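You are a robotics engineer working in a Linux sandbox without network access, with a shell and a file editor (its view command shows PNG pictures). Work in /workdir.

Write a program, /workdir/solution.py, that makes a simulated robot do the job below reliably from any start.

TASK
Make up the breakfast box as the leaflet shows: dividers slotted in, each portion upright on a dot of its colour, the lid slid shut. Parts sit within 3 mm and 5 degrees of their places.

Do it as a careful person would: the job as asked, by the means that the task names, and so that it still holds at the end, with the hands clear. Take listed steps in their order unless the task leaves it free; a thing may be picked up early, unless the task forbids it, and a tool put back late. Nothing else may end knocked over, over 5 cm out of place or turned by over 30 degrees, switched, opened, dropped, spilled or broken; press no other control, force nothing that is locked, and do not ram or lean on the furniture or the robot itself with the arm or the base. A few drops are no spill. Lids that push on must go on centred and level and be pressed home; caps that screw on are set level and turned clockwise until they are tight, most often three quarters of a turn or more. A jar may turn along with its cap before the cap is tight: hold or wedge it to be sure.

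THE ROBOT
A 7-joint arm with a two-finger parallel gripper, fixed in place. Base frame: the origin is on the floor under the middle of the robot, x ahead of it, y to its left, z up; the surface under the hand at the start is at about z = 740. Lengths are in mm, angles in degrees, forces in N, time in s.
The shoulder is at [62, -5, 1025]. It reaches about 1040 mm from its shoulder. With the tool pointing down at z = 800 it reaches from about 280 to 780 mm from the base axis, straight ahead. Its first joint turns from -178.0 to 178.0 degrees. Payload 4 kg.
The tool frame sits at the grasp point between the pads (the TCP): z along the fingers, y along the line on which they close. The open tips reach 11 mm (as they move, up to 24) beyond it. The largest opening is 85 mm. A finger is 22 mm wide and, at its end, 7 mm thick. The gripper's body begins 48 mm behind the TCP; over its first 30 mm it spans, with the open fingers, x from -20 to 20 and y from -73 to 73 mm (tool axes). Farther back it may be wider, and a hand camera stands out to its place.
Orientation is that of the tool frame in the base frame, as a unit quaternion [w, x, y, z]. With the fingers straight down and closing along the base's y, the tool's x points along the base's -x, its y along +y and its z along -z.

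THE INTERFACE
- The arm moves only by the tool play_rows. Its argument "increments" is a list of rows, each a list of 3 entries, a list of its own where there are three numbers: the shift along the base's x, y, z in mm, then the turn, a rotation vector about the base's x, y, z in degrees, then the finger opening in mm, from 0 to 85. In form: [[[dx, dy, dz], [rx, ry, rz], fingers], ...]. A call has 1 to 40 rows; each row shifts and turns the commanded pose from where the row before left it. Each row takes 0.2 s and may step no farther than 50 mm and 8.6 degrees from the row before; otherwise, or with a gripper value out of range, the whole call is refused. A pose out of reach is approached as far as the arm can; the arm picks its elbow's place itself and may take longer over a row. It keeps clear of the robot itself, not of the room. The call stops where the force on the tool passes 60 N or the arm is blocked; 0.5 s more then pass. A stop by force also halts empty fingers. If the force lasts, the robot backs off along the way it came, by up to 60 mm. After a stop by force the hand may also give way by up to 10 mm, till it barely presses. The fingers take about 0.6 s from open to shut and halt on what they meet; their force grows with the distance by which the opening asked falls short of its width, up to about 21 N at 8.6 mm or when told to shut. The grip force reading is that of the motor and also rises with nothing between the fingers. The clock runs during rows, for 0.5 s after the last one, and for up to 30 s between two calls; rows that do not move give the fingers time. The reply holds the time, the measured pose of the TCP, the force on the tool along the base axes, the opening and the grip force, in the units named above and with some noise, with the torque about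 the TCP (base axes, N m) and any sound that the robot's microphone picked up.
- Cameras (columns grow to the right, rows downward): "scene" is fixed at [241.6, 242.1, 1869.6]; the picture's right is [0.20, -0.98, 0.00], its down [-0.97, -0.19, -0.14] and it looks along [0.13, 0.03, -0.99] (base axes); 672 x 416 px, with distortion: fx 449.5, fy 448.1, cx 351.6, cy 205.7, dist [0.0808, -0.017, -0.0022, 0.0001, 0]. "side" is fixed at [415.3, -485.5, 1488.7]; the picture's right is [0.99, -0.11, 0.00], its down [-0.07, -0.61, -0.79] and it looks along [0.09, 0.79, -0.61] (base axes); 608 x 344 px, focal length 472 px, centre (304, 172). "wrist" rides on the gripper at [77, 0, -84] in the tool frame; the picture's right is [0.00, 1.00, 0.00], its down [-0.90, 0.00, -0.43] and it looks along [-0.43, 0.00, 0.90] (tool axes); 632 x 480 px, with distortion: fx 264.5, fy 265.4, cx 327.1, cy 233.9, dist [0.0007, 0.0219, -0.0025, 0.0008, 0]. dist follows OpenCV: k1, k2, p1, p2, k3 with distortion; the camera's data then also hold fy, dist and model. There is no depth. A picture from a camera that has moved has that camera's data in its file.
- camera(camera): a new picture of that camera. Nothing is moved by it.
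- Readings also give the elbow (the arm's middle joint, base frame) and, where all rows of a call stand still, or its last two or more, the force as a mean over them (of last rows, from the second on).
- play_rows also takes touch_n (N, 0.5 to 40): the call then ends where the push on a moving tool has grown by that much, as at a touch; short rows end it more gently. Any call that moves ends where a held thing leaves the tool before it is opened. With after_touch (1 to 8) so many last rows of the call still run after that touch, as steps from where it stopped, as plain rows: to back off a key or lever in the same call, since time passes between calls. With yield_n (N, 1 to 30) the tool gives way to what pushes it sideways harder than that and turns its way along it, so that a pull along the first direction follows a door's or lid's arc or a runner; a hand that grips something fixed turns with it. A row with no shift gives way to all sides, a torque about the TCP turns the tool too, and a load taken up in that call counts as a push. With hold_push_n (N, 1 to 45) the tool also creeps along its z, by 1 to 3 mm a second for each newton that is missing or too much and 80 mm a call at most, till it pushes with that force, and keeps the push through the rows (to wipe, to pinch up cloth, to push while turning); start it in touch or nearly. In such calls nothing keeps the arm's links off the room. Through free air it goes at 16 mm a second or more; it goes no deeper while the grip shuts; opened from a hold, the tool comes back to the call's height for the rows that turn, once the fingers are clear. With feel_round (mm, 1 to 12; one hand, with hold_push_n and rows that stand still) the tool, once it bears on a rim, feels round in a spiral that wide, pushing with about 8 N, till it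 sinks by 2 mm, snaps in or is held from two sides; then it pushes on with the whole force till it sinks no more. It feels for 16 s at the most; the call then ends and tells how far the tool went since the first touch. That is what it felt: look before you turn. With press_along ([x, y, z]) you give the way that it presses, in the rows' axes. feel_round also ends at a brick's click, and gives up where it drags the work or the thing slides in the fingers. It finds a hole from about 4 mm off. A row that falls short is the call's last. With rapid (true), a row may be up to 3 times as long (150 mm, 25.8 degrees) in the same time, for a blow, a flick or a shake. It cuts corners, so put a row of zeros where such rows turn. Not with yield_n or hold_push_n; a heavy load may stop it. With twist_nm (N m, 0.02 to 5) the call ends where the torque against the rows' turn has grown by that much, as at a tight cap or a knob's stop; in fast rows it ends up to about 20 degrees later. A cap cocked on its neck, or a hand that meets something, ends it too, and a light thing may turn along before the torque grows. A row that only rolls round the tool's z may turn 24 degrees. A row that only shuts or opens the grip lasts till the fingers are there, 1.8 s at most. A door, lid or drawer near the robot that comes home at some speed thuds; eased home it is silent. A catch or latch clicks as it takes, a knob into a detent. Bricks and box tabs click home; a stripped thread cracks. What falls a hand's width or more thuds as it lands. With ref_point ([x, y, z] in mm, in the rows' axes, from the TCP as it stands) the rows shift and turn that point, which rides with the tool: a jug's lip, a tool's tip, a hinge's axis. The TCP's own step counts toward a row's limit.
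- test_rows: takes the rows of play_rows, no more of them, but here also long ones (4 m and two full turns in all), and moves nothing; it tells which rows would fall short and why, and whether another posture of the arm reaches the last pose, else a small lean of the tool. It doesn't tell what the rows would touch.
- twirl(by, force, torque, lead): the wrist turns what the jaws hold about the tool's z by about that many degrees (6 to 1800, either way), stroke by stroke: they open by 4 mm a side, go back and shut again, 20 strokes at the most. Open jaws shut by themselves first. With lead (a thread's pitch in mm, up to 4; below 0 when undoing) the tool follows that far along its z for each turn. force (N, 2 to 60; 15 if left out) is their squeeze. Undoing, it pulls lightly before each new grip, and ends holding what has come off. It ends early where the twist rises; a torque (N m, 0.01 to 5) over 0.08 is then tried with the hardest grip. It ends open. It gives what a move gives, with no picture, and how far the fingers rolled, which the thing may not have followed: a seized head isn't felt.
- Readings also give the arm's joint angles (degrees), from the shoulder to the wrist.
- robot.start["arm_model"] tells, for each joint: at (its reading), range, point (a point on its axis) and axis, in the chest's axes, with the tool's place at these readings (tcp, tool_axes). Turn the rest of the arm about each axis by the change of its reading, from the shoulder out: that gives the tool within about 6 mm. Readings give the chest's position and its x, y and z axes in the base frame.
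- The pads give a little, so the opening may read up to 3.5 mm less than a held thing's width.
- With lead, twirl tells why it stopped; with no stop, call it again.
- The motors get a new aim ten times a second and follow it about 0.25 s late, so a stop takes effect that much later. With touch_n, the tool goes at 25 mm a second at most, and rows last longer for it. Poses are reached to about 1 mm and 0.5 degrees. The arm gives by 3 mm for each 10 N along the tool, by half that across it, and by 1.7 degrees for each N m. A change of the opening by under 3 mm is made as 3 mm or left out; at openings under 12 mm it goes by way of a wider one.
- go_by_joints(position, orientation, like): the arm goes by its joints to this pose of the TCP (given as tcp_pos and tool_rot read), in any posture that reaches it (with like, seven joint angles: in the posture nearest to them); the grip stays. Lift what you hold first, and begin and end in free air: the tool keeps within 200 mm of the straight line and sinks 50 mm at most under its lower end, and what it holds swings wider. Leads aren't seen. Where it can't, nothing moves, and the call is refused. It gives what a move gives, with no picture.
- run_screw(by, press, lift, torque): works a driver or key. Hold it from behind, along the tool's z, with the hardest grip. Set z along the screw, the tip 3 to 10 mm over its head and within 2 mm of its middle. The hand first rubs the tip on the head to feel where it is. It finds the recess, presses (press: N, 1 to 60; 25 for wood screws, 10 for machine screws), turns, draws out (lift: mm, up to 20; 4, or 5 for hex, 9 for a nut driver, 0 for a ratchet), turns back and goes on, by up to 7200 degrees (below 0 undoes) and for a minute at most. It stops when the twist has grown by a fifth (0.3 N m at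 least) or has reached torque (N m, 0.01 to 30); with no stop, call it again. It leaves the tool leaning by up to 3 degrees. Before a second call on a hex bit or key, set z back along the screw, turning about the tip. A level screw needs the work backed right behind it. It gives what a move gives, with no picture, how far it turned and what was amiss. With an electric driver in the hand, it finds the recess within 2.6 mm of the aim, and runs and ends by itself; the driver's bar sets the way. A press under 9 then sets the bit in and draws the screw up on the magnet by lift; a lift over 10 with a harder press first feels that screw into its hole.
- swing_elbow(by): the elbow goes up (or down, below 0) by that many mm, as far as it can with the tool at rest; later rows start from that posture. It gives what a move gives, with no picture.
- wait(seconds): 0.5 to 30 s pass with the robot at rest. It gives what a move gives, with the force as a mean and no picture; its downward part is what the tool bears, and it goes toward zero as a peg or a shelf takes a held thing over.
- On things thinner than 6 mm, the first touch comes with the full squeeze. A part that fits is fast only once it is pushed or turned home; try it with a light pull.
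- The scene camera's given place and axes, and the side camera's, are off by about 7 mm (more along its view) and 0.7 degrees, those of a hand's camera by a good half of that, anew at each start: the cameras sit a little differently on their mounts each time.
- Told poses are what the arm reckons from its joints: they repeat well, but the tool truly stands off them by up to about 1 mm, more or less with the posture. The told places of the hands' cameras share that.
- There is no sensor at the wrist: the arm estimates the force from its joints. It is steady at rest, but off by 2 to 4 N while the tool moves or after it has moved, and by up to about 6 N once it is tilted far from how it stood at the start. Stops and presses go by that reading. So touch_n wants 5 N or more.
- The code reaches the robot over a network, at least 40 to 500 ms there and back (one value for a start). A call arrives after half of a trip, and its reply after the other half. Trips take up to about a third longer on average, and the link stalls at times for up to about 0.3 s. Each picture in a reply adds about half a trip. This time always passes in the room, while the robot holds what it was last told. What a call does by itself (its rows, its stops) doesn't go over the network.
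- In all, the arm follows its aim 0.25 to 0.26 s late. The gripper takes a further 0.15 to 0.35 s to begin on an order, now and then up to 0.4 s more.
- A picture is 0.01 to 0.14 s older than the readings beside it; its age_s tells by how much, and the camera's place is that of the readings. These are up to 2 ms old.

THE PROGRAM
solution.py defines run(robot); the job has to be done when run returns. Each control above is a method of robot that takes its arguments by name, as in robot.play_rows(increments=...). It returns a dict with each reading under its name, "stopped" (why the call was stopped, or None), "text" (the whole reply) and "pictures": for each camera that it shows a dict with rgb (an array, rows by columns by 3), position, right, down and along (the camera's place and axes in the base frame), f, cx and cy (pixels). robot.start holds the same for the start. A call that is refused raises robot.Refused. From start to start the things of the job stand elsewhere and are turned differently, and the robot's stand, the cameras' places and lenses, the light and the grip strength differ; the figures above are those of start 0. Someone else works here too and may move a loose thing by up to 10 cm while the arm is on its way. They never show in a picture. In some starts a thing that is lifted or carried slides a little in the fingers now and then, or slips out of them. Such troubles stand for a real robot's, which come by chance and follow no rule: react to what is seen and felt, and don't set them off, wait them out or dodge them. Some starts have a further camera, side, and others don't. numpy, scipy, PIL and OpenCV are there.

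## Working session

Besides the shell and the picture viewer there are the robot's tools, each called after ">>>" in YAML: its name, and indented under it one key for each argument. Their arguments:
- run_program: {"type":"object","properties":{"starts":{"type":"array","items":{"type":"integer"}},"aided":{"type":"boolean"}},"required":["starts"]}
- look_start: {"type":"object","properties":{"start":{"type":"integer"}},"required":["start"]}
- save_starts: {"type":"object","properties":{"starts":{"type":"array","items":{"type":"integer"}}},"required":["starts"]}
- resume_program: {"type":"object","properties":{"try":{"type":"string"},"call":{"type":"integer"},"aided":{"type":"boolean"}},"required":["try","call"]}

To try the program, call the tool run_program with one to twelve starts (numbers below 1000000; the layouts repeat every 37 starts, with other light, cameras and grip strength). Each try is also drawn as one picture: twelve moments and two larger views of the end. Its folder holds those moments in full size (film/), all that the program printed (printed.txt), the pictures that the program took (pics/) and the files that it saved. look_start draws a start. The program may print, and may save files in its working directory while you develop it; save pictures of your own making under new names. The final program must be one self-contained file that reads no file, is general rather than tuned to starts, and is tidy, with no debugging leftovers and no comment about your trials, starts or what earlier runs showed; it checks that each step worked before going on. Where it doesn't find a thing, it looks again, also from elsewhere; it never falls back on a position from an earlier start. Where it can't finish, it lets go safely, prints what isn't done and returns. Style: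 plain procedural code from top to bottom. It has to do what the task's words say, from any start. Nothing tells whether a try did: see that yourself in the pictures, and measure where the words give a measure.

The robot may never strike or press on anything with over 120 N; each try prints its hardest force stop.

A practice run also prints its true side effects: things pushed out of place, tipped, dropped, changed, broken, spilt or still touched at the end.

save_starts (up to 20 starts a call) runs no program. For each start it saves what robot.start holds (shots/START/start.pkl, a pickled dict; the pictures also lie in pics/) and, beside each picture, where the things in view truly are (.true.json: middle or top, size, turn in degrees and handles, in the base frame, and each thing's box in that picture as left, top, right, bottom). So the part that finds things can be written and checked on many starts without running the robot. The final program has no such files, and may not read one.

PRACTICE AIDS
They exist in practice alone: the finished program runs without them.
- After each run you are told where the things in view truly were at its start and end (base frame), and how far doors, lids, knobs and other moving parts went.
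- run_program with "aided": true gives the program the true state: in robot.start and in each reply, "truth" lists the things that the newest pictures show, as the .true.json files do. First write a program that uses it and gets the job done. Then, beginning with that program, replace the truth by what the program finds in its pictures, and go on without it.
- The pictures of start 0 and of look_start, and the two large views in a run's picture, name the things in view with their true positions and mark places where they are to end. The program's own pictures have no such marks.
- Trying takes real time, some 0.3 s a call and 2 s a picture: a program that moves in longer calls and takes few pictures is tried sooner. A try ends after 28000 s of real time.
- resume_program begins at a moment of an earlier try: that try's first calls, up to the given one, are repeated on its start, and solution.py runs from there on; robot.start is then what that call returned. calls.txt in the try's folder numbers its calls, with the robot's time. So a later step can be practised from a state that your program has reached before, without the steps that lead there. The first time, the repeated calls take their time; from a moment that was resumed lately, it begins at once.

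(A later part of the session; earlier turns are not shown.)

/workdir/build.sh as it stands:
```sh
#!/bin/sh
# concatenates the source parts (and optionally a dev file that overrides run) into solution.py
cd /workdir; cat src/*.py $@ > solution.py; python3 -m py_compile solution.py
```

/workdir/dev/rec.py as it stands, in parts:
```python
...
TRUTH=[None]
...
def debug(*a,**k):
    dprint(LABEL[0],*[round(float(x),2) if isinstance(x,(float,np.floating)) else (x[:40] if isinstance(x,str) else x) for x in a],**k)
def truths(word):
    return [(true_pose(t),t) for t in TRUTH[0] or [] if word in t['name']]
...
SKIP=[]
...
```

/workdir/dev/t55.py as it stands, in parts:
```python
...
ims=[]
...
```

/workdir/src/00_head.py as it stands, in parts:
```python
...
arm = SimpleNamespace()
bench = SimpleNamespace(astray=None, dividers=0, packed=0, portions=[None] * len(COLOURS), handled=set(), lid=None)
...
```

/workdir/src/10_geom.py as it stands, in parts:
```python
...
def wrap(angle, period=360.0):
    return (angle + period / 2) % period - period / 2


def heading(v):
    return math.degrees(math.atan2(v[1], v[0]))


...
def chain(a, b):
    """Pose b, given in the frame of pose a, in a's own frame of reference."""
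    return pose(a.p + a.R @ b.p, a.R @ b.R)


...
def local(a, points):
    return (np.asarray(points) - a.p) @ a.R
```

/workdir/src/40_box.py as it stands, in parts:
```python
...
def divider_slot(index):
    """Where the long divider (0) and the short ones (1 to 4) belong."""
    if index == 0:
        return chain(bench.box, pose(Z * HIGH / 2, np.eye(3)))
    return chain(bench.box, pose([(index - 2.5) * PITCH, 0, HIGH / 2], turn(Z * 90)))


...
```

>>> run_program:
  starts: [1001,1002,1003,1004,1005,1006,1007,1008,1009,1010]

```text
start 1001: the program ran to its end; ended at 1118 s after 600 calls; force stops 0; side effects: none; picture: runs/052_start1001/film.png
truly, at the start (base frame, mm): long divider middle [434.0, 10.0, 770.0], turned -90.0 degrees; short divider middle [460.0, 363.0, 770.0], turned 0.0 degrees; short divider middle [460.0, 321.0, 770.0], turned 0.0 degrees; short divider middle [460.0, 279.0, 770.0], turned 0.0 degrees; short divider middle [460.0, 237.0, 770.0], turned 0.0 degrees; strawberry jam jar middle [450.0, -438.0, 772.0], turned -154.0 degrees; marmalade jar middle [581.0, -428.0, 772.0], turned 107.0 degrees; plum jam jar middle [507.0, -290.0, 772.0], turned 85.0 degrees; nut spread jar middle [426.0, -238.0, 772.0], turned 84.0 degrees; biscuit roll middle [587.0, -246.0, 772.0], turned 25.0 degrees; green tea tin middle [468.0, -361.0, 771.0], turned -161.0 degrees; ground coffee tin middle [577.0, -357.0, 771.0], turned -62.0 degrees; creamer tub middle [516.0, -438.0, 769.0], turned 122.0 degrees; creamer tub middle [347.0, -321.0, 769.0], turned 52.0 degrees; sugar drum middle [391.0, -430.0, 769.0], turned -180.0 degrees; sliding lid middle [340.0, 10.0, 760.0], turned -90.0 degrees
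truly, at the end (base frame, mm): long divider middle [531.0, 11.0, 772.0], turned -91.0 degrees; short divider middle [530.0, -85.0, 772.0], turned 0.0 degrees; short divider middle [531.0, -21.0, 772.0], turned 0.0 degrees; short divider middle [532.0, 43.0, 772.0], turned -1.0 degrees; short divider middle [532.0, 107.0, 772.0], turned 0.0 degrees; strawberry jam jar middle [565.0, 138.0, 778.0], turned 56.0 degrees; marmalade jar middle [564.0, 74.0, 778.0], turned -29.0 degrees; plum jam jar middle [563.0, 10.0, 778.0], turned -55.0 degrees; nut spread jar middle [562.0, -54.0, 778.0], turned -142.0 degrees; biscuit roll middle [562.0, -118.0, 778.0], turned -65.0 degrees; green tea tin middle [499.0, 138.0, 777.0], turned -32.0 degrees; ground coffee tin middle [499.0, 75.0, 777.0], turned 73.0 degrees; creamer tub middle [498.0, 10.0, 775.0], turned -103.0 degrees; creamer tub middle [498.0, -52.0, 775.0], turned -173.0 degrees; sugar drum middle [498.0, -117.0, 775.0], turned -45.0 degrees; sliding lid middle [531.0, 7.0, 818.0], turned -91.0 degrees
The breakfast box is made up.

start 1002: the program ran to its end; ended at 662 s after 377 calls; force stops 0; side effects: none; picture: runs/052_start1002/film.png
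truly, at the start (base frame, mm): long divider middle [300.0, 455.0, 770.0], turned -45.0 degrees; short divider middle [69.0, 723.0, 770.0], turned 45.0 degrees; short divider middle [98.0, 694.0, 770.0], turned 45.0 degrees; short divider middle [128.0, 664.0, 770.0], turned 45.0 degrees; short divider middle [158.0, 634.0, 770.0], turned 45.0 degrees; strawberry jam jar middle [664.0, 262.0, 772.0], turned 114.0 degrees; marmalade jar middle [607.0, 67.0, 763.0], turned 19.0 degrees; plum jam jar middle [496.0, 84.0, 772.0], turned 174.0 degrees; nut spread jar middle [664.0, 152.0, 763.0], turned 32.0 degrees; biscuit roll middle [559.0, 382.0, 772.0], turned -45.0 degrees; green tea tin middle [749.0, 204.0, 758.0], turned -140.0 degrees; ground coffee tin middle [617.0, 360.0, 771.0], turned -96.0 degrees; creamer tub middle [608.0, 208.0, 769.0], turned -51.0 degrees; creamer tub middle [431.0, 140.0, 769.0], turned -104.0 degrees; sugar drum middle [524.0, 337.0, 769.0], turned -15.0 degrees; sliding lid middle [233.0, 389.0, 760.0], turned -45.0 degrees
truly, at the end (base frame, mm): long divider middle [149.0, 693.0, 772.0], turned -34.0 degrees; short divider middle [77.0, 740.0, 809.0], turned 46.0 degrees; short divider middle [175.0, 675.0, 772.0], turned 56.0 degrees; short divider middle [122.0, 711.0, 772.0], turned 57.0 degrees; short divider middle [69.0, 746.0, 772.0], turned 56.0 degrees; strawberry jam jar middle [664.0, 262.0, 772.0], turned 114.0 degrees; marmalade jar middle [607.0, 67.0, 763.0], turned 19.0 degrees; plum jam jar middle [496.0, 84.0, 772.0], turned 174.0 degrees; nut spread jar middle [664.0, 152.0, 763.0], turned 32.0 degrees; biscuit roll middle [559.0, 382.0, 772.0], turned -45.0 degrees; green tea tin middle [749.0,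 204.0, 758.0], turned -140.0 degrees; ground coffee tin middle [617.0, 360.0, 771.0], turned -96.0 degrees; creamer tub middle [608.0, 208.0, 769.0], turned -51.0 degrees; creamer tub middle [431.0, 140.0, 769.0], turned -104.0 degrees; sugar drum middle [524.0, 337.0, 769.0], turned -15.0 degrees; sliding lid middle [233.0, 388.0, 760.0], turned -45.0 degrees
Trouble: the divider does not go down into its slots
Trouble: the box was lost from sight
Trouble: the box was lost from sight
Trouble: the box was lost from sight
Trouble: the box was lost from sight
Trouble: the box was lost from sight
Trouble: the box was lost from sight
Trouble: the box was lost from sight
Trouble: the box was lost from sight
Trouble: the box was lost from sight
Trouble: the box was lost from sight
Trouble: the box was lost from sight
Not done: short divider 4, the red portion, the orange portion, the purple portion, the brown portion, the yellow portion, the green portion, the black portion, the white portion, the white portion, the pink portion, the lid

start 1003: the program ran to its end; ended at 1823 s after 861 calls; force stops 0; side effects: none; picture: runs/052_start1003/film.png
truly, at the start (base frame, mm): long divider middle [406.0, 420.0, 770.0], turned -45.0 degrees; short divider middle [175.0, 688.0, 770.0], turned 45.0 degrees; short divider middle [204.0, 658.0, 770.0], turned 45.0 degrees; short divider middle [234.0, 629.0, 770.0], turned 45.0 degrees; short divider middle [264.0, 599.0, 770.0], turned 45.0 degrees; strawberry jam jar middle [842.0, 145.0, 759.0], turned 38.0 degrees; marmalade jar middle [670.0, 206.0, 772.0], turned 38.0 degrees; plum jam jar middle [692.0, 365.0, 772.0], turned -19.0 degrees; nut spread jar middle [730.0, 136.0, 772.0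], turned 121.0 degrees; biscuit roll middle [568.0, 83.0, 772.0], turned 47.0 degrees; green tea tin middle [682.0, -28.0, 762.0], turned -176.0 degrees; ground coffee tin middle [763.0, 227.0, 771.0], turned 124.0 degrees; creamer tub middle [523.0, 170.0, 769.0], turned 92.0 degrees; creamer tub middle [653.0, 310.0, 769.0], turned 164.0 degrees; sugar drum middle [621.0, 55.0, 769.0], turned -28.0 degrees; sliding lid middle [339.0, 353.0, 760.0], turned -45.0 degrees
truly, at the end (base frame, mm): long divider middle [466.0, 479.0, 772.0], turned -37.0 degrees; short divider middle [543.0, 422.0, 772.0], turned 53.0 degrees; short divider middle [492.0, 460.0, 772.0], turned 53.0 degrees; short divider middle [441.0, 498.0, 772.0], turned 53.0 degrees; short divider middle [389.0, 537.0, 772.0], turned 53.0 degrees; strawberry jam jar middle [383.0, 581.0, 778.0], turned -93.0 degrees; marmalade jar middle [434.0, 543.0, 778.0], turned 133.0 degrees; plum jam jar middle [486.0, 504.0, 778.0], turned 4.0 degrees; nut spread jar middle [536.0, 467.0, 778.0], turned 158.0 degrees; biscuit roll middle [588.0, 428.0, 778.0], turned 11.0 degrees; green tea tin middle [346.0, 530.0, 777.0], turned 104.0 degrees; ground coffee tin middle [397.0, 493.0, 777.0], turned -18.0 degrees; creamer tub middle [498.0, 416.0, 775.0], turned 56.0 degrees; creamer tub middle [448.0, 453.0, 775.0], turned -52.0 degrees; sugar drum middle [550.0, 378.0, 775.0], turned 115.0 degrees; sliding lid middle [470.0, 477.0, 818.0], turned -37.0 degrees
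Trouble: the divider is no longer where it was
Trouble: the divider is no longer where it was
Trouble: the divider is no longer where it was
Trouble: the red portion slipped out of the fingers
The breakfast box is made up.

start 1004: the program ran to its end; ended at 946 s after 565 calls; force stops 0; side effects: none; picture: runs/052_start1004/film.png
truly, at the start (base frame, mm): long divider middle [335.0, 491.0, 770.0], turned -45.0 degrees; short divider middle [104.0, 759.0, 770.0], turned 45.0 degrees; short divider middle [134.0, 729.0, 770.0], turned 45.0 degrees; short divider middle [163.0, 699.0, 770.0], turned 45.0 degrees; short divider middle [193.0, 670.0, 770.0], turned 45.0 degrees; strawberry jam jar middle [487.0, 273.0, 772.0], turned 101.0 degrees; marmalade jar middle [792.0, 240.0, 759.0], turned -138.0 degrees; plum jam jar middle [542.0, 339.0, 772.0], turned -31.0 degrees; nut spread jar middle [583.0, 382.0, 772.0], turned -52.0 degrees; biscuit roll middle [518.0, 122.0, 772.0], turned -79.0 degrees; green tea tin middle [639.0, 282.0, 771.0], turned 31.0 degrees; ground coffee tin middle [612.0, 143.0, 771.0], turned -16.0 degrees; creamer tub middle [469.0, 180.0, 769.0], turned -166.0 degrees; creamer tub middle [725.0, 190.0, 760.0], turned -77.0 degrees; sugar drum middle [676.0, 352.0, 769.0], turned 49.0 degrees; sliding lid middle [269.0, 424.0, 760.0], turned -45.0 degrees
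truly, at the end (base frame, mm): long divider middle [405.0, 561.0, 772.0], turned -45.0 degrees; short divider middle [206.0, 722.0, 765.0], turned 36.0 degrees; short divider middle [428.0, 539.0, 772.0], turned 45.0 degrees; short divider middle [382.0, 584.0, 772.0], turned 45.0 degrees; short divider middle [338.0, 629.0, 772.0], turned 45.0 degrees; strawberry jam jar middle [487.0, 273.0, 772.0], turned 101.0 degrees; marmalade jar middle [792.0, 240.0, 759.0], turned -138.0 degrees; plum jam jar middle [542.0, 339.0, 772.0], turned -31.0 degrees; nut spread jar middle [583.0, 382.0, 772.0], turned -52.0 degrees; biscuit roll middle [518.0, 122.0, 772.0], turned -79.0 degrees; green tea tin middle [639.0, 282.0, 771.0], turned 31.0 degrees; ground coffee tin middle [612.0, 143.0, 771.0], turned -16.0 degrees; creamer tub middle [469.0, 180.0, 769.0], turned -166.0 degrees; creamer tub middle [725.0, 190.0, 760.0], turned -77.0 degrees; sugar drum middle [676.0, 352.0, 769.0], turned 49.0 degrees; sliding lid middle [269.0, 424.0, 760.0], turned -45.0 degrees
Trouble: the divider slipped out of the fingers
Trouble: the fallen divider cannot be taken
Trouble: the fallen divider cannot be taken
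Trouble: the fallen divider cannot be taken
Trouble: the fallen divider cannot be taken
Trouble: the fallen divider cannot be taken
Trouble: the fallen divider cannot be taken
Trouble: the fallen divider cannot be taken
Trouble: the fallen divider cannot be taken
Trouble: the fallen divider cannot be taken
Trouble: the fallen divider cannot be taken
Trouble: the fallen divider cannot be taken
Not done: short divider 4, the red portion, the orange portion, the purple portion, the brown portion, the yellow portion, the green portion, the black portion, the white portion, the white portion, the pink portion, the lid

start 1005: the program ran to its end; ended at 1456 s after 779 calls; force stops 0; side effects: none; picture: runs/052_start1005/film.png
truly, at the start (base frame, mm): long divider middle [441.0, 455.0, 770.0], turned -45.0 degrees; short divider middle [210.0, 723.0, 770.0], turned 45.0 degrees; short divider middle [240.0, 694.0, 770.0], turned 45.0 degrees; short divider middle [269.0, 664.0, 770.0], turned 45.0 degrees; short divider middle [299.0, 634.0, 770.0], turned 45.0 degrees; strawberry jam jar middle [645.0, 216.0, 772.0], turned -45.0 degrees; marmalade jar middle [689.0, 74.0, 772.0], turned 12.0 degrees; plum jam jar middle [786.0, 106.0, 759.0], turned -131.0 degrees; nut spread jar middle [564.0, 185.0, 772.0], turned -169.0 degrees; biscuit roll middle [706.0, 183.0, 772.0], turned -37.0 degrees; green tea tin middle [875.0, 198.0, 762.0], turned -42.0 degrees; ground coffee tin middle [762.0, 238.0, 771.0], turned -16.0 degrees; creamer tub middle [635.0, 120.0, 769.0], turned -122.0 degrees; creamer tub middle [682.0, 328.0, 769.0], turned -54.0 degrees; sugar drum middle [597.0, 255.0, 769.0], turned -24.0 degrees; sliding lid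 middle [375.0, 389.0, 760.0], turned -45.0 degrees
truly, at the end (base frame, mm): long divider middle [511.0, 525.0, 772.0], turned -45.0 degrees; short divider middle [579.0, 457.0, 772.0], turned 45.0 degrees; short divider middle [533.0, 503.0, 772.0], turned 45.0 degrees; short divider middle [488.0, 548.0, 772.0], turned 45.0 degrees; short divider middle [443.0, 593.0, 772.0], turned 45.0 degrees; strawberry jam jar middle [443.0, 638.0, 778.0], turned 150.0 degrees; marmalade jar middle [488.0, 593.0, 778.0], turned -153.0 degrees; plum jam jar middle [533.0, 548.0, 778.0], turned 27.0 degrees; nut spread jar middle [578.0, 502.0, 778.0], turned 166.0 degrees; biscuit roll middle [624.0, 457.0, 778.0], turned -143.0 degrees; green tea tin middle [398.0, 593.0, 777.0], turned 63.0 degrees; ground coffee tin middle [442.0, 549.0, 777.0], turned 119.0 degrees; creamer tub middle [488.0, 502.0, 775.0], turned 103.0 degrees; creamer tub middle [532.0, 458.0, 775.0], turned -129.0 degrees; sugar drum middle [578.0, 411.0, 775.0], turned -70.0 degrees; sliding lid middle [513.0, 522.0, 818.0], turned -45.0 degrees
Trouble: the brown portion was missed
The breakfast box is made up.

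start 1006: the program ran to its end; ended at 1361 s after 810 calls; force stops 0; side effects: none; picture: runs/052_start1006/film.png
truly, at the start (base frame, mm): long divider middle [300.0, 455.0, 770.0], turned -45.0 degrees; short divider middle [69.0, 723.0, 770.0], turned 45.0 degrees; short divider middle [98.0, 694.0, 770.0], turned 45.0 degrees; short divider middle [128.0, 664.0, 770.0], turned 45.0 degrees; short divider middle [158.0, 634.0, 770.0], turned 45.0 degrees; strawberry jam jar middle [663.0, 183.0, 772.0], turned 156.0 degrees; marmalade jar middle [624.0, 370.0, 772.0], turned -144.0 degrees; plum jam jar middle [610.0, 69.0, 759.0], turned -135.0 degrees; nut spread jar middle [482.0, 187.0, 772.0], turned 174.0 degrees; biscuit roll middle [682.0, 288.0, 772.0], turned 104.0 degrees; green tea tin middle [578.0, 214.0, 771.0], turned 1.0 degrees; ground coffee tin middle [772.0, 234.0, 758.0], turned 49.0 degrees; creamer tub middle [549.0, 310.0, 769.0], turned -102.0 degrees; creamer tub middle [437.0, 137.0, 769.0], turned -15.0 degrees; sugar drum middle [466.0, 262.0, 769.0], turned 74.0 degrees; sliding lid middle [199.0, 414.0, 760.0], turned -46.0 degrees
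truly, at the end (base frame, mm): long divider middle [370.0, 527.0, 772.0], turned -45.0 degrees; short divider middle [437.0, 459.0, 772.0], turned 45.0 degrees; short divider middle [393.0, 504.0, 772.0], turned 45.0 degrees; short divider middle [347.0, 550.0, 772.0], turned 45.0 degrees; short divider middle [302.0, 595.0, 772.0], turned 45.0 degrees; strawberry jam jar middle [302.0, 641.0, 778.0], turned -70.0 degrees; marmalade jar middle [347.0, 594.0, 778.0], turned -54.0 degrees; plum jam jar middle [393.0, 549.0, 778.0], turned 153.0 degrees; nut spread jar middle [437.0, 503.0, 778.0], turned -52.0 degrees; biscuit roll middle [484.0, 458.0, 778.0], turned 149.0 degrees; green tea tin middle [258.0, 595.0, 777.0], turned 46.0 degrees; ground coffee tin middle [302.0, 549.0, 777.0], turned 85.0 degrees; creamer tub middle [347.0, 504.0, 775.0], turned 123.0 degrees; creamer tub middle [393.0, 459.0, 775.0], turned 120.0 degrees; sugar drum middle [438.0, 414.0, 775.0], turned -150.0 degrees; sliding lid middle [373.0, 524.0, 818.0], turned -45.0 degrees
Trouble: the black portion slipped out of the fingers
The breakfast box is made up.

start 1007: the program ran to its end; ended at 1446 s after 765 calls; force stops 0; side effects: none; picture: runs/052_start1007/film.png
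truly, at the start (base frame, mm): long divider middle [371.0, 385.0, 770.0], turned -45.0 degrees; short divider middle [139.0, 653.0, 770.0], turned 45.0 degrees; short divider middle [169.0, 623.0, 770.0], turned 45.0 degrees; short divider middle [199.0, 593.0, 770.0], turned 45.0 degrees; short divider middle [229.0, 564.0, 770.0], turned 45.0 degrees; strawberry jam jar middle [546.0, 42.0, 772.0], turned 47.0 degrees; marmalade jar middle [708.0, 136.0, 772.0], turned -156.0 degrees; plum jam jar middle [629.0, 177.0, 772.0], turned 122.0 degrees; nut spread jar middle [755.0, 56.0, 763.0], turned 134.0 degrees; biscuit roll middle [647.0, 333.0, 772.0], turned -145.0 degrees; green tea tin middle [616.0, 272.0, 771.0], turned 32.0 degrees; ground coffee tin middle [717.0, 281.0, 771.0], turned -99.0 degrees; creamer tub middle [627.0, 15.0, 769.0], turned 179.0 degrees; creamer tub middle [827.0, 141.0, 758.0], turned 44.0 degrees; sugar drum middle [520.0, 137.0, 769.0], turned 109.0 degrees; sliding lid middle [304.0, 318.0, 760.0], turned -45.0 degrees
truly, at the end (base frame, mm): long divider middle [440.0, 455.0, 772.0], turned -45.0 degrees; short divider middle [508.0, 387.0, 772.0], turned 45.0 degrees; short divider middle [463.0, 432.0, 772.0], turned 45.0 degrees; short divider middle [418.0, 478.0, 772.0], turned 45.0 degrees; short divider middle [373.0, 523.0, 772.0], turned 45.0 degrees; strawberry jam jar middle [373.0, 567.0, 778.0], turned -178.0 degrees; marmalade jar middle [419.0, 523.0, 778.0], turned -21.0 degrees; plum jam jar middle [463.0, 477.0, 778.0], turned 167.0 degrees; nut spread jar middle [508.0, 432.0, 778.0], turned -91.0 degrees; biscuit roll middle [554.0, 386.0, 778.0], turned -130.0 degrees; green tea tin middle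 [327.0, 524.0, 777.0], turned 167.0 degrees; ground coffee tin middle [372.0, 478.0, 777.0], turned 21.0 degrees; creamer tub middle [463.0, 388.0, 775.0], turned -45.0 degrees; creamer tub middle [418.0, 433.0, 775.0], turned 34.0 degrees; sugar drum middle [508.0, 343.0, 775.0], turned -116.0 degrees; sliding lid middle [443.0, 452.0, 818.0], turned -45.0 degrees
The breakfast box is made up.

start 1008: the program ran to its end; ended at 1090 s after 615 calls; force stops 0; side effects: none; picture: runs/052_start1008/film.png
truly, at the start (base frame, mm): long divider middle [300.0, 455.0, 770.0], turned -45.0 degrees; short divider middle [69.0, 723.0, 770.0], turned 45.0 degrees; short divider middle [98.0, 694.0, 770.0], turned 45.0 degrees; short divider middle [128.0, 664.0, 770.0], turned 45.0 degrees; short divider middle [158.0, 634.0, 770.0], turned 45.0 degrees; strawberry jam jar middle [500.0, 180.0, 772.0], turned 133.0 degrees; marmalade jar middle [467.0, 120.0, 772.0], turned 0.0 degrees; plum jam jar middle [603.0, 346.0, 772.0], turned -22.0 degrees; nut spread jar middle [618.0, 82.0, 763.0], turned 65.0 degrees; biscuit roll middle [559.0, 382.0, 772.0], turned -45.0 degrees; green tea tin middle [466.0, 274.0, 771.0], turned 23.0 degrees; ground coffee tin middle [706.0, 245.0, 771.0], turned -71.0 degrees; creamer tub middle [663.0, 137.0, 760.0], turned 152.0 degrees; creamer tub middle [550.0, 298.0, 769.0], turned 164.0 degrees; sugar drum middle [517.0, 68.0, 769.0], turned 66.0 degrees; sliding lid middle [233.0, 389.0, 760.0], turned -45.0 degrees
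truly, at the end (base frame, mm): long divider middle [369.0, 525.0, 772.0], turned -45.0 degrees; short divider middle [436.0, 457.0, 772.0], turned 45.0 degrees; short divider middle [391.0, 503.0, 772.0], turned 45.0 degrees; short divider middle [346.0, 548.0, 772.0], turned 45.0 degrees; short divider middle [301.0, 593.0, 772.0], turned 45.0 degrees; strawberry jam jar middle [300.0, 638.0, 778.0], turned -95.0 degrees; marmalade jar middle [345.0, 593.0, 778.0], turned -135.0 degrees; plum jam jar middle [390.0, 547.0, 778.0], turned 113.0 degrees; nut spread jar middle [436.0, 502.0, 778.0], turned 169.0 degrees; biscuit roll middle [481.0, 457.0, 778.0], turned 90.0 degrees; green tea tin middle [255.0, 593.0, 777.0], turned -109.0 degrees; ground coffee tin middle [300.0, 548.0, 777.0], turned 64.0 degrees; creamer tub middle [390.0, 458.0, 775.0], turned -43.0 degrees; creamer tub middle [345.0, 502.0, 775.0], turned -151.0 degrees; sugar drum middle [436.0, 411.0, 775.0], turned -68.0 degrees; sliding lid middle [372.0, 522.0, 818.0], turned -45.0 degrees
The breakfast box is made up.

start 1009: the program ran to its end; ended at 1433 s after 730 calls; force stops 0; side effects: none; picture: runs/052_start1009/film.png
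truly, at the start (base frame, mm): long divider middle [335.0, 420.0, 770.0], turned -45.0 degrees; short divider middle [104.0, 688.0, 770.0], turned 45.0 degrees; short divider middle [134.0, 658.0, 770.0], turned 45.0 degrees; short divider middle [163.0, 629.0, 770.0], turned 45.0 degrees; short divider middle [193.0, 599.0, 770.0], turned 45.0 degrees; strawberry jam jar middle [502.0, 82.0, 772.0], turned -83.0 degrees; marmalade jar middle [561.0, 120.0, 772.0], turned 37.0 degrees; plum jam jar middle [675.0, 169.0, 772.0], turned 114.0 degrees; nut spread jar middle [412.0, 145.0, 772.0], turned -34.0 degrees; biscuit roll middle [489.0, 163.0, 772.0], turned 131.0 degrees; green tea tin middle [612.0, 74.0, 771.0], turned 13.0 degrees; ground coffee tin middle [560.0, 204.0, 771.0], turned -82.0 degrees; creamer tub middle [788.0, 179.0, 759.0], turned -142.0 degrees; creamer tub middle [601.0, 355.0, 769.0], turned -149.0 degrees; sugar drum middle [636.0, 304.0, 769.0], turned -106.0 degrees; sliding lid middle [243.0, 349.0, 760.0], turned 132.0 degrees
truly, at the end (base frame, mm): long divider middle [401.0, 486.0, 772.0], turned -54.0 degrees; short divider middle [457.0, 409.0, 772.0], turned 36.0 degrees; short divider middle [420.0, 461.0, 772.0], turned 36.0 degrees; short divider middle [382.0, 512.0, 772.0], turned 36.0 degrees; short divider middle [344.0, 564.0, 772.0], turned 36.0 degrees; strawberry jam jar middle [351.0, 609.0, 778.0], turned 133.0 degrees; marmalade jar middle [389.0, 558.0, 778.0], turned -107.0 degrees; plum jam jar middle [427.0, 505.0, 778.0], turned -120.0 degrees; nut spread jar middle [464.0, 454.0, 778.0], turned 93.0 degrees; biscuit roll middle [502.0, 402.0, 778.0], turned 162.0 degrees; green tea tin middle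 [299.0, 572.0, 777.0], turned -132.0 degrees; ground coffee tin middle [337.0, 520.0, 777.0], turned 44.0 degrees; creamer tub middle [374.0, 468.0, 775.0], turned 111.0 degrees; creamer tub middle [413.0, 417.0, 775.0], turned -20.0 degrees; sugar drum middle [450.0, 364.0, 775.0], turned 20.0 degrees; sliding lid middle [403.0, 484.0, 818.0], turned 126.0 degrees
Trouble: the yellow portion was missed
The breakfast box is made up.

start 1010: the program ran to its end; ended at 1298 s after 714 calls; force stops 0; side effects: none; picture: runs/052_start1010/film.png
truly, at the start (base frame, mm): long divider middle [406.0, 420.0, 770.0], turned -45.0 degrees; short divider middle [175.0, 688.0, 770.0], turned 45.0 degrees; short divider middle [204.0, 658.0, 770.0], turned 45.0 degrees; short divider middle [234.0, 629.0, 770.0], turned 45.0 degrees; short divider middle [264.0, 599.0, 770.0], turned 45.0 degrees; strawberry jam jar middle [564.0, 62.0, 772.0], turned -145.0 degrees; marmalade jar middle [657.0, 131.0, 772.0], turned -108.0 degrees; plum jam jar middle [741.0, 249.0, 772.0], turned 65.0 degrees; nut spread jar middle [499.0, 181.0, 772.0], turned -45.0 degrees; biscuit roll middle [805.0, 137.0, 763.0], turned 120.0 degrees; green tea tin middle [741.0, 50.0, 758.0], turned 49.0 degrees; ground coffee tin middle [680.0, 334.0, 771.0], turned -176.0 degrees; creamer tub middle [535.0, 118.0, 769.0], turned 53.0 degrees; creamer tub middle [555.0, 226.0, 769.0], turned -61.0 degrees; sugar drum middle [867.0, 168.0, 760.0], turned 43.0 degrees; sliding lid middle [310.0, 363.0, 760.0], turned 131.0 degrees
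truly, at the end (base frame, mm): long divider middle [476.0, 490.0, 772.0], turned -45.0 degrees; short divider middle [544.0, 422.0, 772.0], turned 45.0 degrees; short divider middle [499.0, 467.0, 772.0], turned 45.0 degrees; short divider middle [453.0, 512.0, 772.0], turned 45.0 degrees; short divider middle [408.0, 558.0, 772.0], turned 45.0 degrees; strawberry jam jar middle [408.0, 603.0, 778.0], turned -100.0 degrees; marmalade jar middle [453.0, 558.0, 778.0], turned 27.0 degrees; plum jam jar middle [497.0, 513.0, 778.0], turned 20.0 degrees; nut spread jar middle [543.0, 466.0, 778.0], turned 90.0 degrees; biscuit roll middle [588.0, 422.0, 778.0], turned 91.0 degrees; green tea tin middle [363.0, 558.0, 777.0], turned -34.0 degrees; ground coffee tin middle [408.0, 512.0, 777.0], turned 4.0 degrees; creamer tub middle [454.0, 467.0, 775.0], turned -172.0 degrees; creamer tub middle [499.0, 422.0, 775.0], turned 74.0 degrees; sugar drum middle [543.0, 376.0, 775.0], turned 148.0 degrees; sliding lid middle [479.0, 487.0, 818.0], turned 135.0 degrees
The breakfast box is made up.
```

View /workdir/runs/052_start1002/film.png

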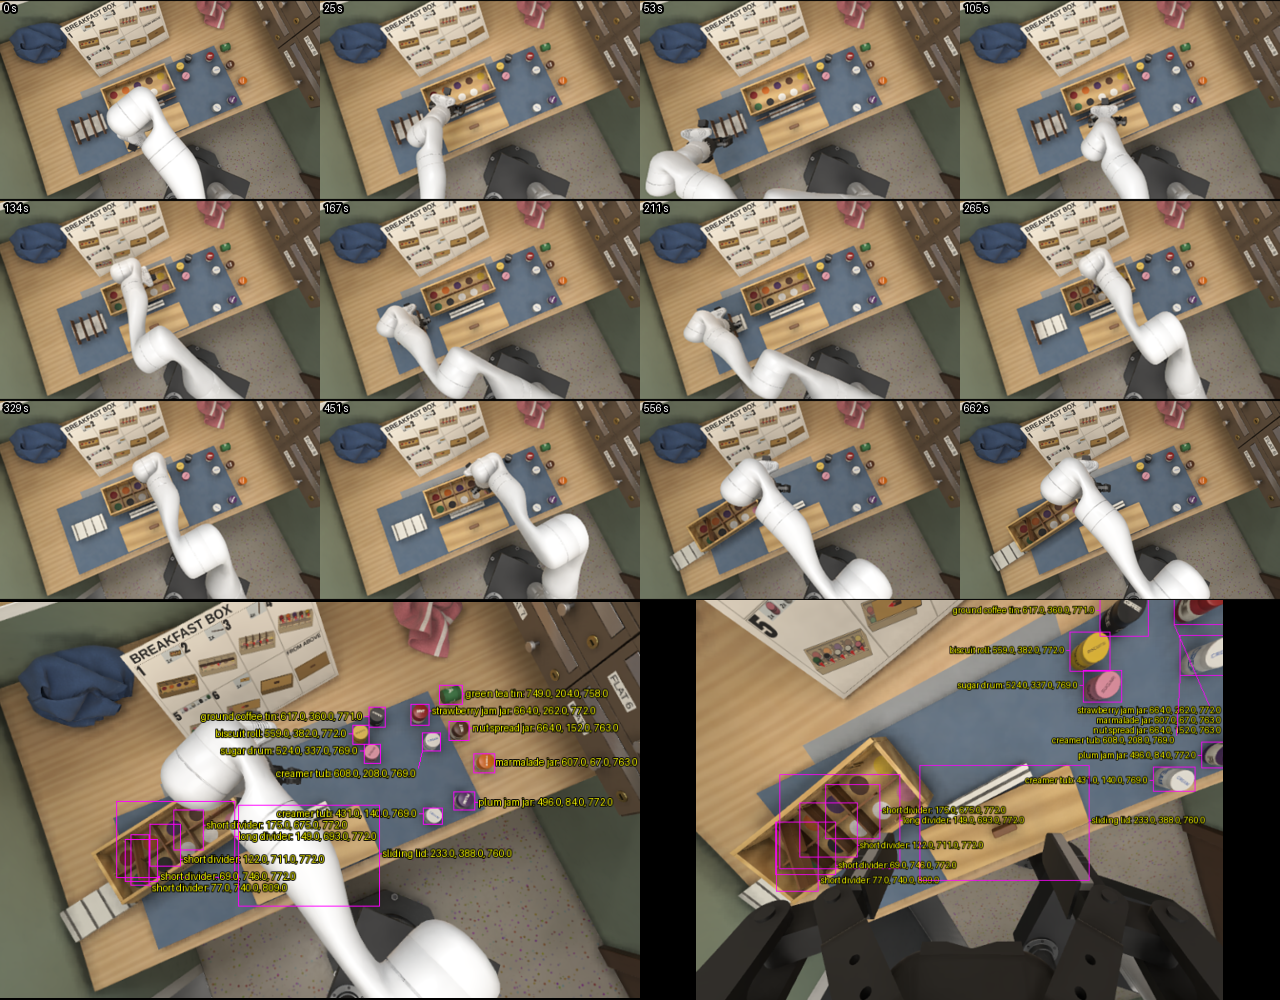

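```bash
cd /workdir; ls runs/052_start1002 runs/052_start1002/pics | head -20; sed -n 125,215p runs/052_start1002/calls.txt | cut -c1-200
```

```text
runs/052_start1002:
calls.txt
film
film.png
pics
printed.txt
solution.py

runs/052_start1002/pics:
000_scene.json
000_scene.png
000_side.json
000_side.png
000_wrist.json
000_wrist.png
004_wrist.json
004_wrist.png
008_wrist.json
008_wrist.png
012_wrist.json
125 230.3 s play_rows
126 232.5 s play_rows
127 234.1 s play_rows
128 236.3 s play_rows
129 237.6 s wait
130 237.9 s camera
131 240.8 s play_rows
132 242.1 s wait
133 242.4 s camera
134 244.1 s play_rows
135 245.4 s wait
136 245.7 s camera
137 249.2 s play_rows
138 250.5 s wait
139 250.8 s camera
140 252.8 s play_rows
141 254.2 s play_rows
142 256.8 s play_rows
143 258.4 s play_rows
144 260.3 s play_rows
145 263.5 s play_rows
146 264.8 s wait
147 265.1 s camera
148 266.4 s play_rows
149 268.5 s play_rows
150 271.7 s play_rows
151 275.7 s play_rows
152 277.3 s play_rows
153 279.5 s play_rows
154 281.1 s play_rows
155 283.2 s play_rows
156 284.5 s wait
157 284.8 s camera
158 287.9 s play_rows
159 289.2 s wait
160 289.5 s camera
161 292.0 s play_rows
162 293.3 s wait
163 293.5 s camera
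164 296.4 s play_rows
165 297.7 s wait
166 298.0 s camera
167 301.1 s play_rows
168 302.4 s play_rows
169 305.0 s play_rows
170 306.6 s play_rows
171 308.4 s play_rows
172 312.3 s play_rows
173 313.6 s wait
174 313.9 s camera
175 315.2 s play_rows
176 317.3 s play_rows
177 320.4 s play_rows
178 322.4 s play_rows
179 325.6 s play_rows
180 327.5 s play_rows
181 328.8 s wait
182 329.1 s camera
183 331.8 s play_rows
184 335.3 s play_rows
185 337.1 s play_rows
186 339.2 s play_rows
187 341.6 s play_rows
188 342.9 s wait
189 343.2 s camera
190 344.5 s play_rows
191 346.5 s play_rows
192 349.7 s play_rows
193 351.8 s play_rows
194 355.4 s play_rows
195 357.6 s play_rows
196 358.9 s wait
197 359.2 s camera
198 361.8 s play_rows
199 365.3 s play_rows
200 367.1 s play_rows
201 369.1 s play_rows
202 371.5 s play_rows
203 372.8 s wait
204 373.1 s camera
205 374.5 s play_rows
206 376.5 s play_rows
207 379.7 s play_rows
208 382.2 s play_rows
209 385.8 s play_rows
210 387.8 s play_rows
211 389.1 s wait
212 389.3 s camera
213 392.7 s play_rows
214 396.5 s play_rows
215 398.2 s play_rows
```

```bash
cd /workdir && sed -n 215,300p runs/052_start1002/calls.txt | cut -c1-200 | tr '\n' ';' | sed 's/ s play_rows//g'; cat > dev/mont.py <<'EOF'
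import sys,cv2,numpy as np
run=sys.argv[1]; cols=int(sys.argv[2]); ims=[]
for n in sys.argv[3:]:
    im=cv2.imread(f'runs/{run}/pics/{int(n):03d}_wrist.png'); cv2.putText(im,n,(5,20),0,0.7,(0,255,0),2); ims.append(im)
while len(ims)%cols: ims.append(ims[0]*0)
cv2.imwrite('v/a.png',np.vstack([np.hstack(ims[i:i+cols]) for i in range(0,len(ims),cols)]))
EOF
ls runs/052_start1002/pics | grep png | tr '\n' ' ' | sed 's/_wrist.png//g'
```

```text
215 398.2;216 401.0;217 403.5;218 404.8 s wait;219 405.1 s camera;220 406.5;221 408.5;222 411.7;223 413.9;224 417.6;225 419.6;226 420.9 s wait;227 421.1 s camera;228 424.6;229 428.2;230 430.0;231 432.7;232 435.3;233 436.6 s wait;234 436.9 s camera;235 438.2;236 440.2;237 443.4;238 445.5;239 448.9;240 451.0;241 452.3 s wait;242 452.6 s camera;243 455.2;244 458.1;245 459.9;246 461.9;247 464.8;248 466.4;249 467.9;250 470.2;251 472.4;252 473.4;253 475.4;254 478.2;255 479.5 s wait;256 479.8 s camera;257 482.7;258 484.0 s wait;259 484.3 s camera;260 488.4;261 489.6 s wait;262 489.9 s camera;263 491.3;264 492.5;265 494.7;266 496.0 s wait;267 496.3 s camera;268 499.1;269 500.4 s wait;270 500.7 s camera;271 504.8;272 506.0 s wait;273 506.3 s camera;274 507.8;275 509.0;276 511.3;277 512.6 s wait;278 512.9 s camera;279 515.7;280 517.0 s wait;281 517.2 s camera;282 521.3;283 522.6 s wait;284 522.9 s camera;285 524.3;286 525.5;287 527.7;288 529.0 s wait;289 529.3 s camera;290 532.1;291 533.8 s swing_elbow;292 535.1 s wait;293 535.4 s camera;294 539.5;295 540.8 s wait;296 541.1 s camera;297 542.5;298 543.7;299 545.9;300 547.2 s wait;000_scene.png 000_side.png 000 004 008 012 015 020 024 028 031 035 039 043 046 050 054 057 061 065 069 073 083 095 099 102 106 115 127 130 134 137 146 158 161 164 168 177 188 191 194 198 207 216 223 232 240 249 256 265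 273 282 297 300 303 308 312 315 320 323 326 332 336 339 344 347 351 356 359 362 367 372 375 380 383 386 391 395 398 403 406 409 414 419 422 
```

```bash
cd /workdir && python3 dev/mont.py 052_start1002 3 177 207 216 223 282 297
```

```text
(no output)
```

View /workdir/v/a.png

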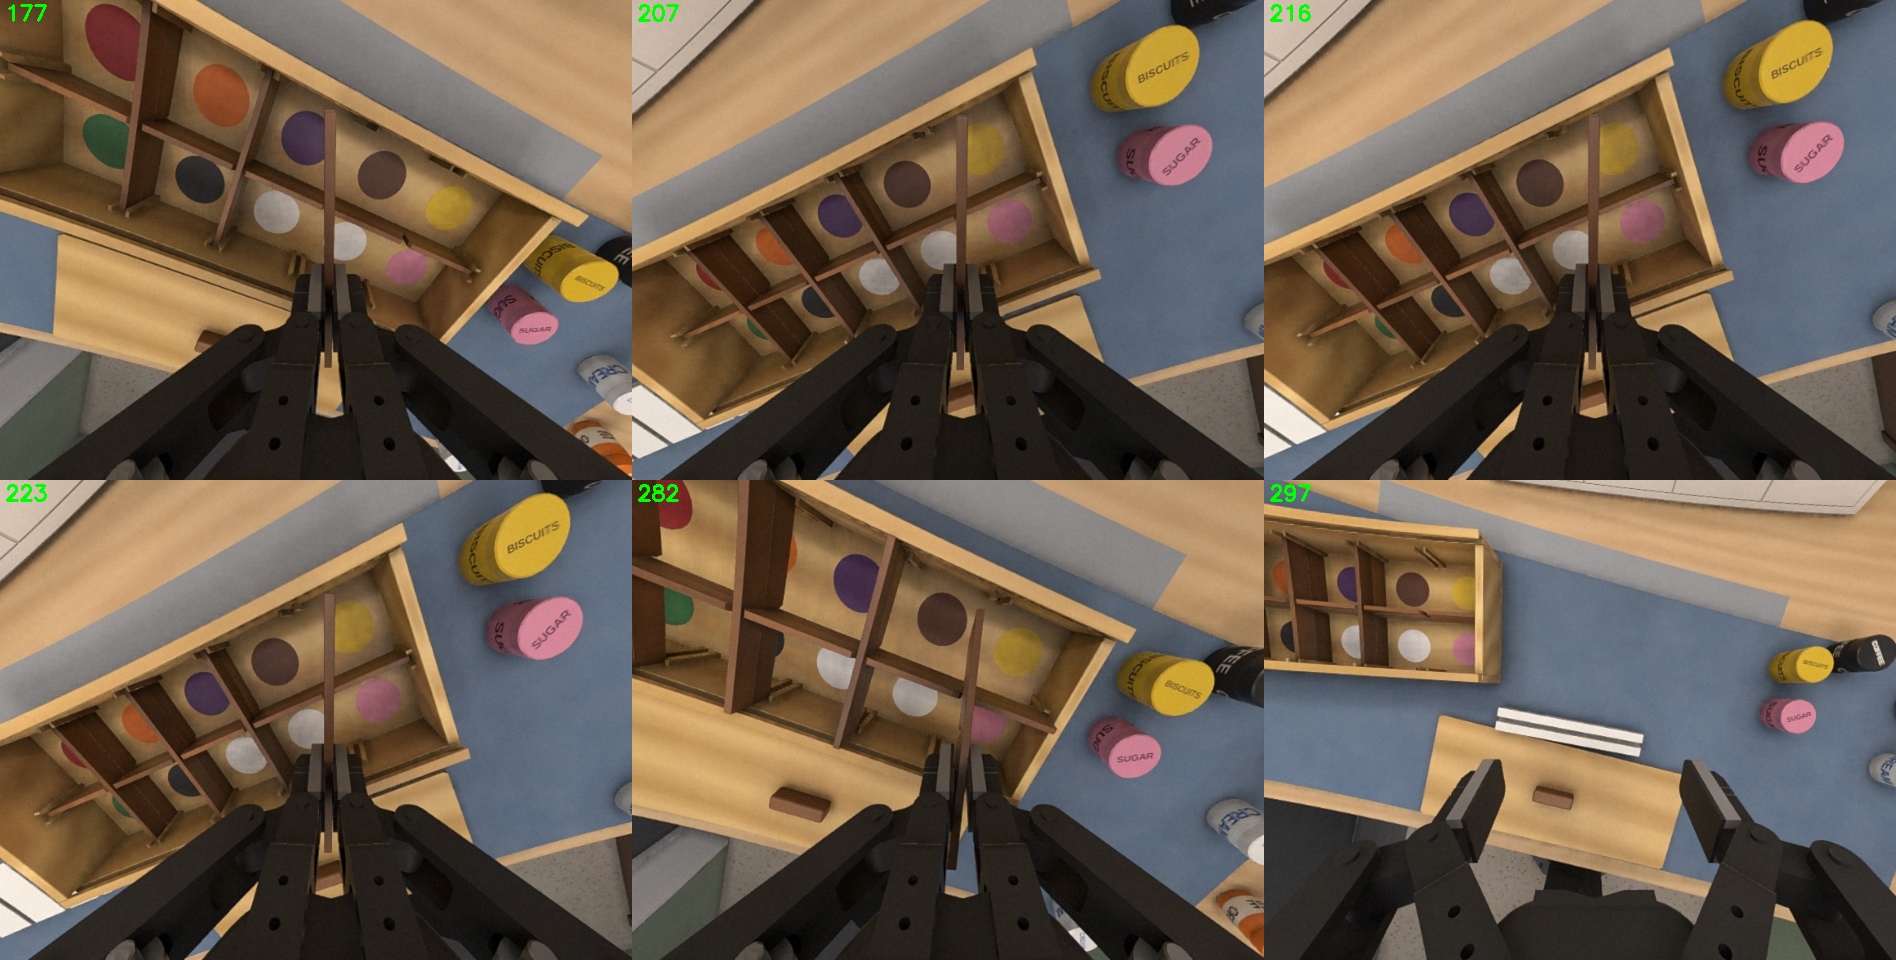

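```bash
cd /workdir && cat > dev/divonly.py <<'EOF'

SKIP[:]=['pack','shut_lid']
_lower_divider=lower_divider
def lower_divider(index):
    ok=_lower_divider(index)
    debug('lowered',ok,'box',bench.box.p,heading(bench.box.R[:,0]),'held',local(divider_slot(index),chain(arm.at,arm.held.pose).p),'joints',np.array(arm.reading['joint angles']))
    if TRUTH[0]:
        for p,t in truths('divider'):
            if np.linalg.norm(p.p-chain(arm.at,arm.held.pose).p)<20: debug('   true held',local(divider_slot(index),p.p),heading(p.R[:,0]),t['tilt'])
    return ok
_mhd=measure_held_divider
def measure_held_divider(view):
    _mhd(view); seen=chain(view.tool,arm.held.pose)
    for p,t in truths('divider'):
        if np.linalg.norm(p.p-seen.p)<20: debug('   true-seen',p.p-seen.p,wrap(heading(p.R[:,0])-heading(seen.R[:,0]),180),t['tilt'])
        elif p.p[2]<20 and abs(p.p[0])<150 and abs(p.p[1])<30: debug('   true in box',local(bench.box,p.p))
EOF
./build.sh dev/rec.py dev/divonly.py; cat show.sh
```

```text
#!/bin/bash
# show.sh RUN [extra grep -v pattern]
grep -v "^s[0-4] \(hover\|check\)\|top \[\|far \|near \|Trouble dropped${2:+\\|$2}" runs/$1/debug.txt | cut -c1-140 | sed 's/play_rows stopped in row//; s/the force on the tool changed by as much/touch/; s/  */ /g'
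```

>>> run_program:
  starts: [1002,1003,1004]
  aided: true

```text
start 1002: the program ran to its end; ended at 340 s after 184 calls; force stops 0; side effects: none; picture: runs/053_start1002/film.png
truly, at the start (base frame, mm): long divider middle [300.0, 455.0, 770.0], turned -45.0 degrees; short divider middle [69.0, 723.0, 770.0], turned 45.0 degrees; short divider middle [98.0, 694.0, 770.0], turned 45.0 degrees; short divider middle [128.0, 664.0, 770.0], turned 45.0 degrees; short divider middle [158.0, 634.0, 770.0], turned 45.0 degrees; strawberry jam jar middle [664.0, 262.0, 772.0], turned 114.0 degrees; marmalade jar middle [607.0, 67.0, 763.0], turned 19.0 degrees; plum jam jar middle [496.0, 84.0, 772.0], turned 174.0 degrees; nut spread jar middle [664.0, 152.0, 763.0], turned 32.0 degrees; biscuit roll middle [559.0, 382.0, 772.0], turned -45.0 degrees; green tea tin middle [749.0, 204.0, 758.0], turned -140.0 degrees; ground coffee tin middle [617.0, 360.0, 771.0], turned -96.0 degrees; creamer tub middle [608.0, 208.0, 769.0], turned -51.0 degrees; creamer tub middle [431.0, 140.0, 769.0], turned -104.0 degrees; sugar drum middle [524.0, 337.0, 769.0], turned -15.0 degrees; sliding lid middle [233.0, 389.0, 760.0], turned -45.0 degrees
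truly, at the end (base frame, mm): long divider middle [371.0, 526.0, 772.0], turned -45.0 degrees; short divider middle [438.0, 457.0, 772.0], turned 45.0 degrees; short divider middle [394.0, 504.0, 772.0], turned 45.0 degrees; short divider middle [349.0, 549.0, 772.0], turned 45.0 degrees; short divider middle [303.0, 595.0, 772.0], turned 45.0 degrees; strawberry jam jar middle [664.0, 262.0, 772.0], turned 114.0 degrees; marmalade jar middle [607.0, 67.0, 763.0], turned 19.0 degrees; plum jam jar middle [496.0, 84.0, 772.0], turned 174.0 degrees; nut spread jar middle [664.0, 152.0, 763.0], turned 32.0 degrees; biscuit roll middle [559.0, 382.0, 772.0], turned -45.0 degrees; green tea tin middle [749.0, 204.0, 758.0], turned -140.0 degrees; ground coffee tin middle [617.0, 360.0, 771.0], turned -96.0 degrees; creamer tub middle [608.0, 208.0, 769.0], turned -51.0 degrees; creamer tub middle [431.0, 140.0, 769.0], turned -104.0 degrees; sugar drum middle [524.0, 337.0, 769.0], turned -15.0 degrees; sliding lid middle [233.0, 389.0, 760.0], turned -45.0 degrees
shut The breakfast box is made up.

start 1003: the program ran to its end; ended at 372 s after 185 calls; force stops 0; side effects: none; picture: runs/053_start1003/film.png
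truly, at the start (base frame, mm): long divider middle [406.0, 420.0, 770.0], turned -45.0 degrees; short divider middle [175.0, 688.0, 770.0], turned 45.0 degrees; short divider middle [204.0, 658.0, 770.0], turned 45.0 degrees; short divider middle [234.0, 629.0, 770.0], turned 45.0 degrees; short divider middle [264.0, 599.0, 770.0], turned 45.0 degrees; strawberry jam jar middle [842.0, 145.0, 759.0], turned 38.0 degrees; marmalade jar middle [670.0, 206.0, 772.0], turned 38.0 degrees; plum jam jar middle [692.0, 365.0, 772.0], turned -19.0 degrees; nut spread jar middle [730.0, 136.0, 772.0], turned 121.0 degrees; biscuit roll middle [568.0, 83.0, 772.0], turned 47.0 degrees; green tea tin middle [682.0, -28.0, 762.0], turned -176.0 degrees; ground coffee tin middle [763.0, 227.0, 771.0], turned 124.0 degrees; creamer tub middle [523.0, 170.0, 769.0], turned 92.0 degrees; creamer tub middle [653.0, 310.0, 769.0], turned 164.0 degrees; sugar drum middle [621.0, 55.0, 769.0], turned -28.0 degrees; sliding lid middle [339.0, 353.0, 760.0], turned -45.0 degrees
truly, at the end (base frame, mm): long divider middle [477.0, 490.0, 772.0], turned -45.0 degrees; short divider middle [544.0, 422.0, 772.0], turned 45.0 degrees; short divider middle [499.0, 468.0, 772.0], turned 45.0 degrees; short divider middle [454.0, 514.0, 772.0], turned 45.0 degrees; short divider middle [409.0, 559.0, 772.0], turned 45.0 degrees; strawberry jam jar middle [842.0, 145.0, 759.0], turned 38.0 degrees; marmalade jar middle [670.0, 206.0, 772.0], turned 38.0 degrees; plum jam jar middle [692.0, 365.0, 772.0], turned -19.0 degrees; nut spread jar middle [730.0, 136.0, 772.0], turned 121.0 degrees; biscuit roll middle [568.0, 83.0, 772.0], turned 47.0 degrees; green tea tin middle [682.0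, -28.0, 762.0], turned -176.0 degrees; ground coffee tin middle [763.0, 227.0, 771.0], turned 124.0 degrees; creamer tub middle [523.0, 170.0, 769.0], turned 92.0 degrees; creamer tub middle [653.0, 310.0, 769.0], turned 164.0 degrees; sugar drum middle [621.0, 55.0, 769.0], turned -28.0 degrees; sliding lid middle [339.0, 353.0, 760.0], turned -45.0 degrees
shut The breakfast box is made up.

start 1004: the program ran to its end; ended at 292 s after 184 calls; force stops 0; side effects: none; picture: runs/053_start1004/film.png
truly, at the start (base frame, mm): long divider middle [335.0, 491.0, 770.0], turned -45.0 degrees; short divider middle [104.0, 759.0, 770.0], turned 45.0 degrees; short divider middle [134.0, 729.0, 770.0], turned 45.0 degrees; short divider middle [163.0, 699.0, 770.0], turned 45.0 degrees; short divider middle [193.0, 670.0, 770.0], turned 45.0 degrees; strawberry jam jar middle [487.0, 273.0, 772.0], turned 101.0 degrees; marmalade jar middle [792.0, 240.0, 759.0], turned -138.0 degrees; plum jam jar middle [542.0, 339.0, 772.0], turned -31.0 degrees; nut spread jar middle [583.0, 382.0, 772.0], turned -52.0 degrees; biscuit roll middle [518.0, 122.0, 772.0], turned -79.0 degrees; green tea tin middle [639.0, 282.0, 771.0], turned 31.0 degrees; ground coffee tin middle [612.0, 143.0, 771.0], turned -16.0 degrees; creamer tub middle [469.0, 180.0, 769.0], turned -166.0 degrees; creamer tub middle [725.0, 190.0, 760.0], turned -77.0 degrees; sugar drum middle [676.0, 352.0, 769.0], turned 49.0 degrees; sliding lid middle [269.0, 424.0, 760.0], turned -45.0 degrees
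truly, at the end (base frame, mm): long divider middle [405.0, 560.0, 772.0], turned -45.0 degrees; short divider middle [472.0, 492.0, 772.0], turned 45.0 degrees; short divider middle [428.0, 538.0, 772.0], turned 45.0 degrees; short divider middle [382.0, 582.0, 772.0], turned 45.0 degrees; short divider middle [337.0, 628.0, 772.0], turned 45.0 degrees; strawberry jam jar middle [487.0, 273.0, 772.0], turned 101.0 degrees; marmalade jar middle [792.0, 240.0, 759.0], turned -138.0 degrees; plum jam jar middle [542.0, 339.0, 772.0], turned -31.0 degrees; nut spread jar middle [583.0, 382.0, 772.0], turned -52.0 degrees; biscuit roll middle [518.0, 122.0, 772.0], turned -79.0 degrees; green tea tin middle [639.0, 282.0, 771.0], turned 31.0 degrees; ground coffee tin middle [612.0, 143.0, 771.0], turned -16.0 degrees; creamer tub middle [469.0, 180.0, 769.0], turned -166.0 degrees; creamer tub middle [725.0, 190.0, 760.0], turned -77.0 degrees; sugar drum middle [676.0, 352.0, 769.0], turned 49.0 degrees; sliding lid middle [269.0, 424.0, 760.0], turned -45.0 degrees
shut The breakfast box is made up.
```

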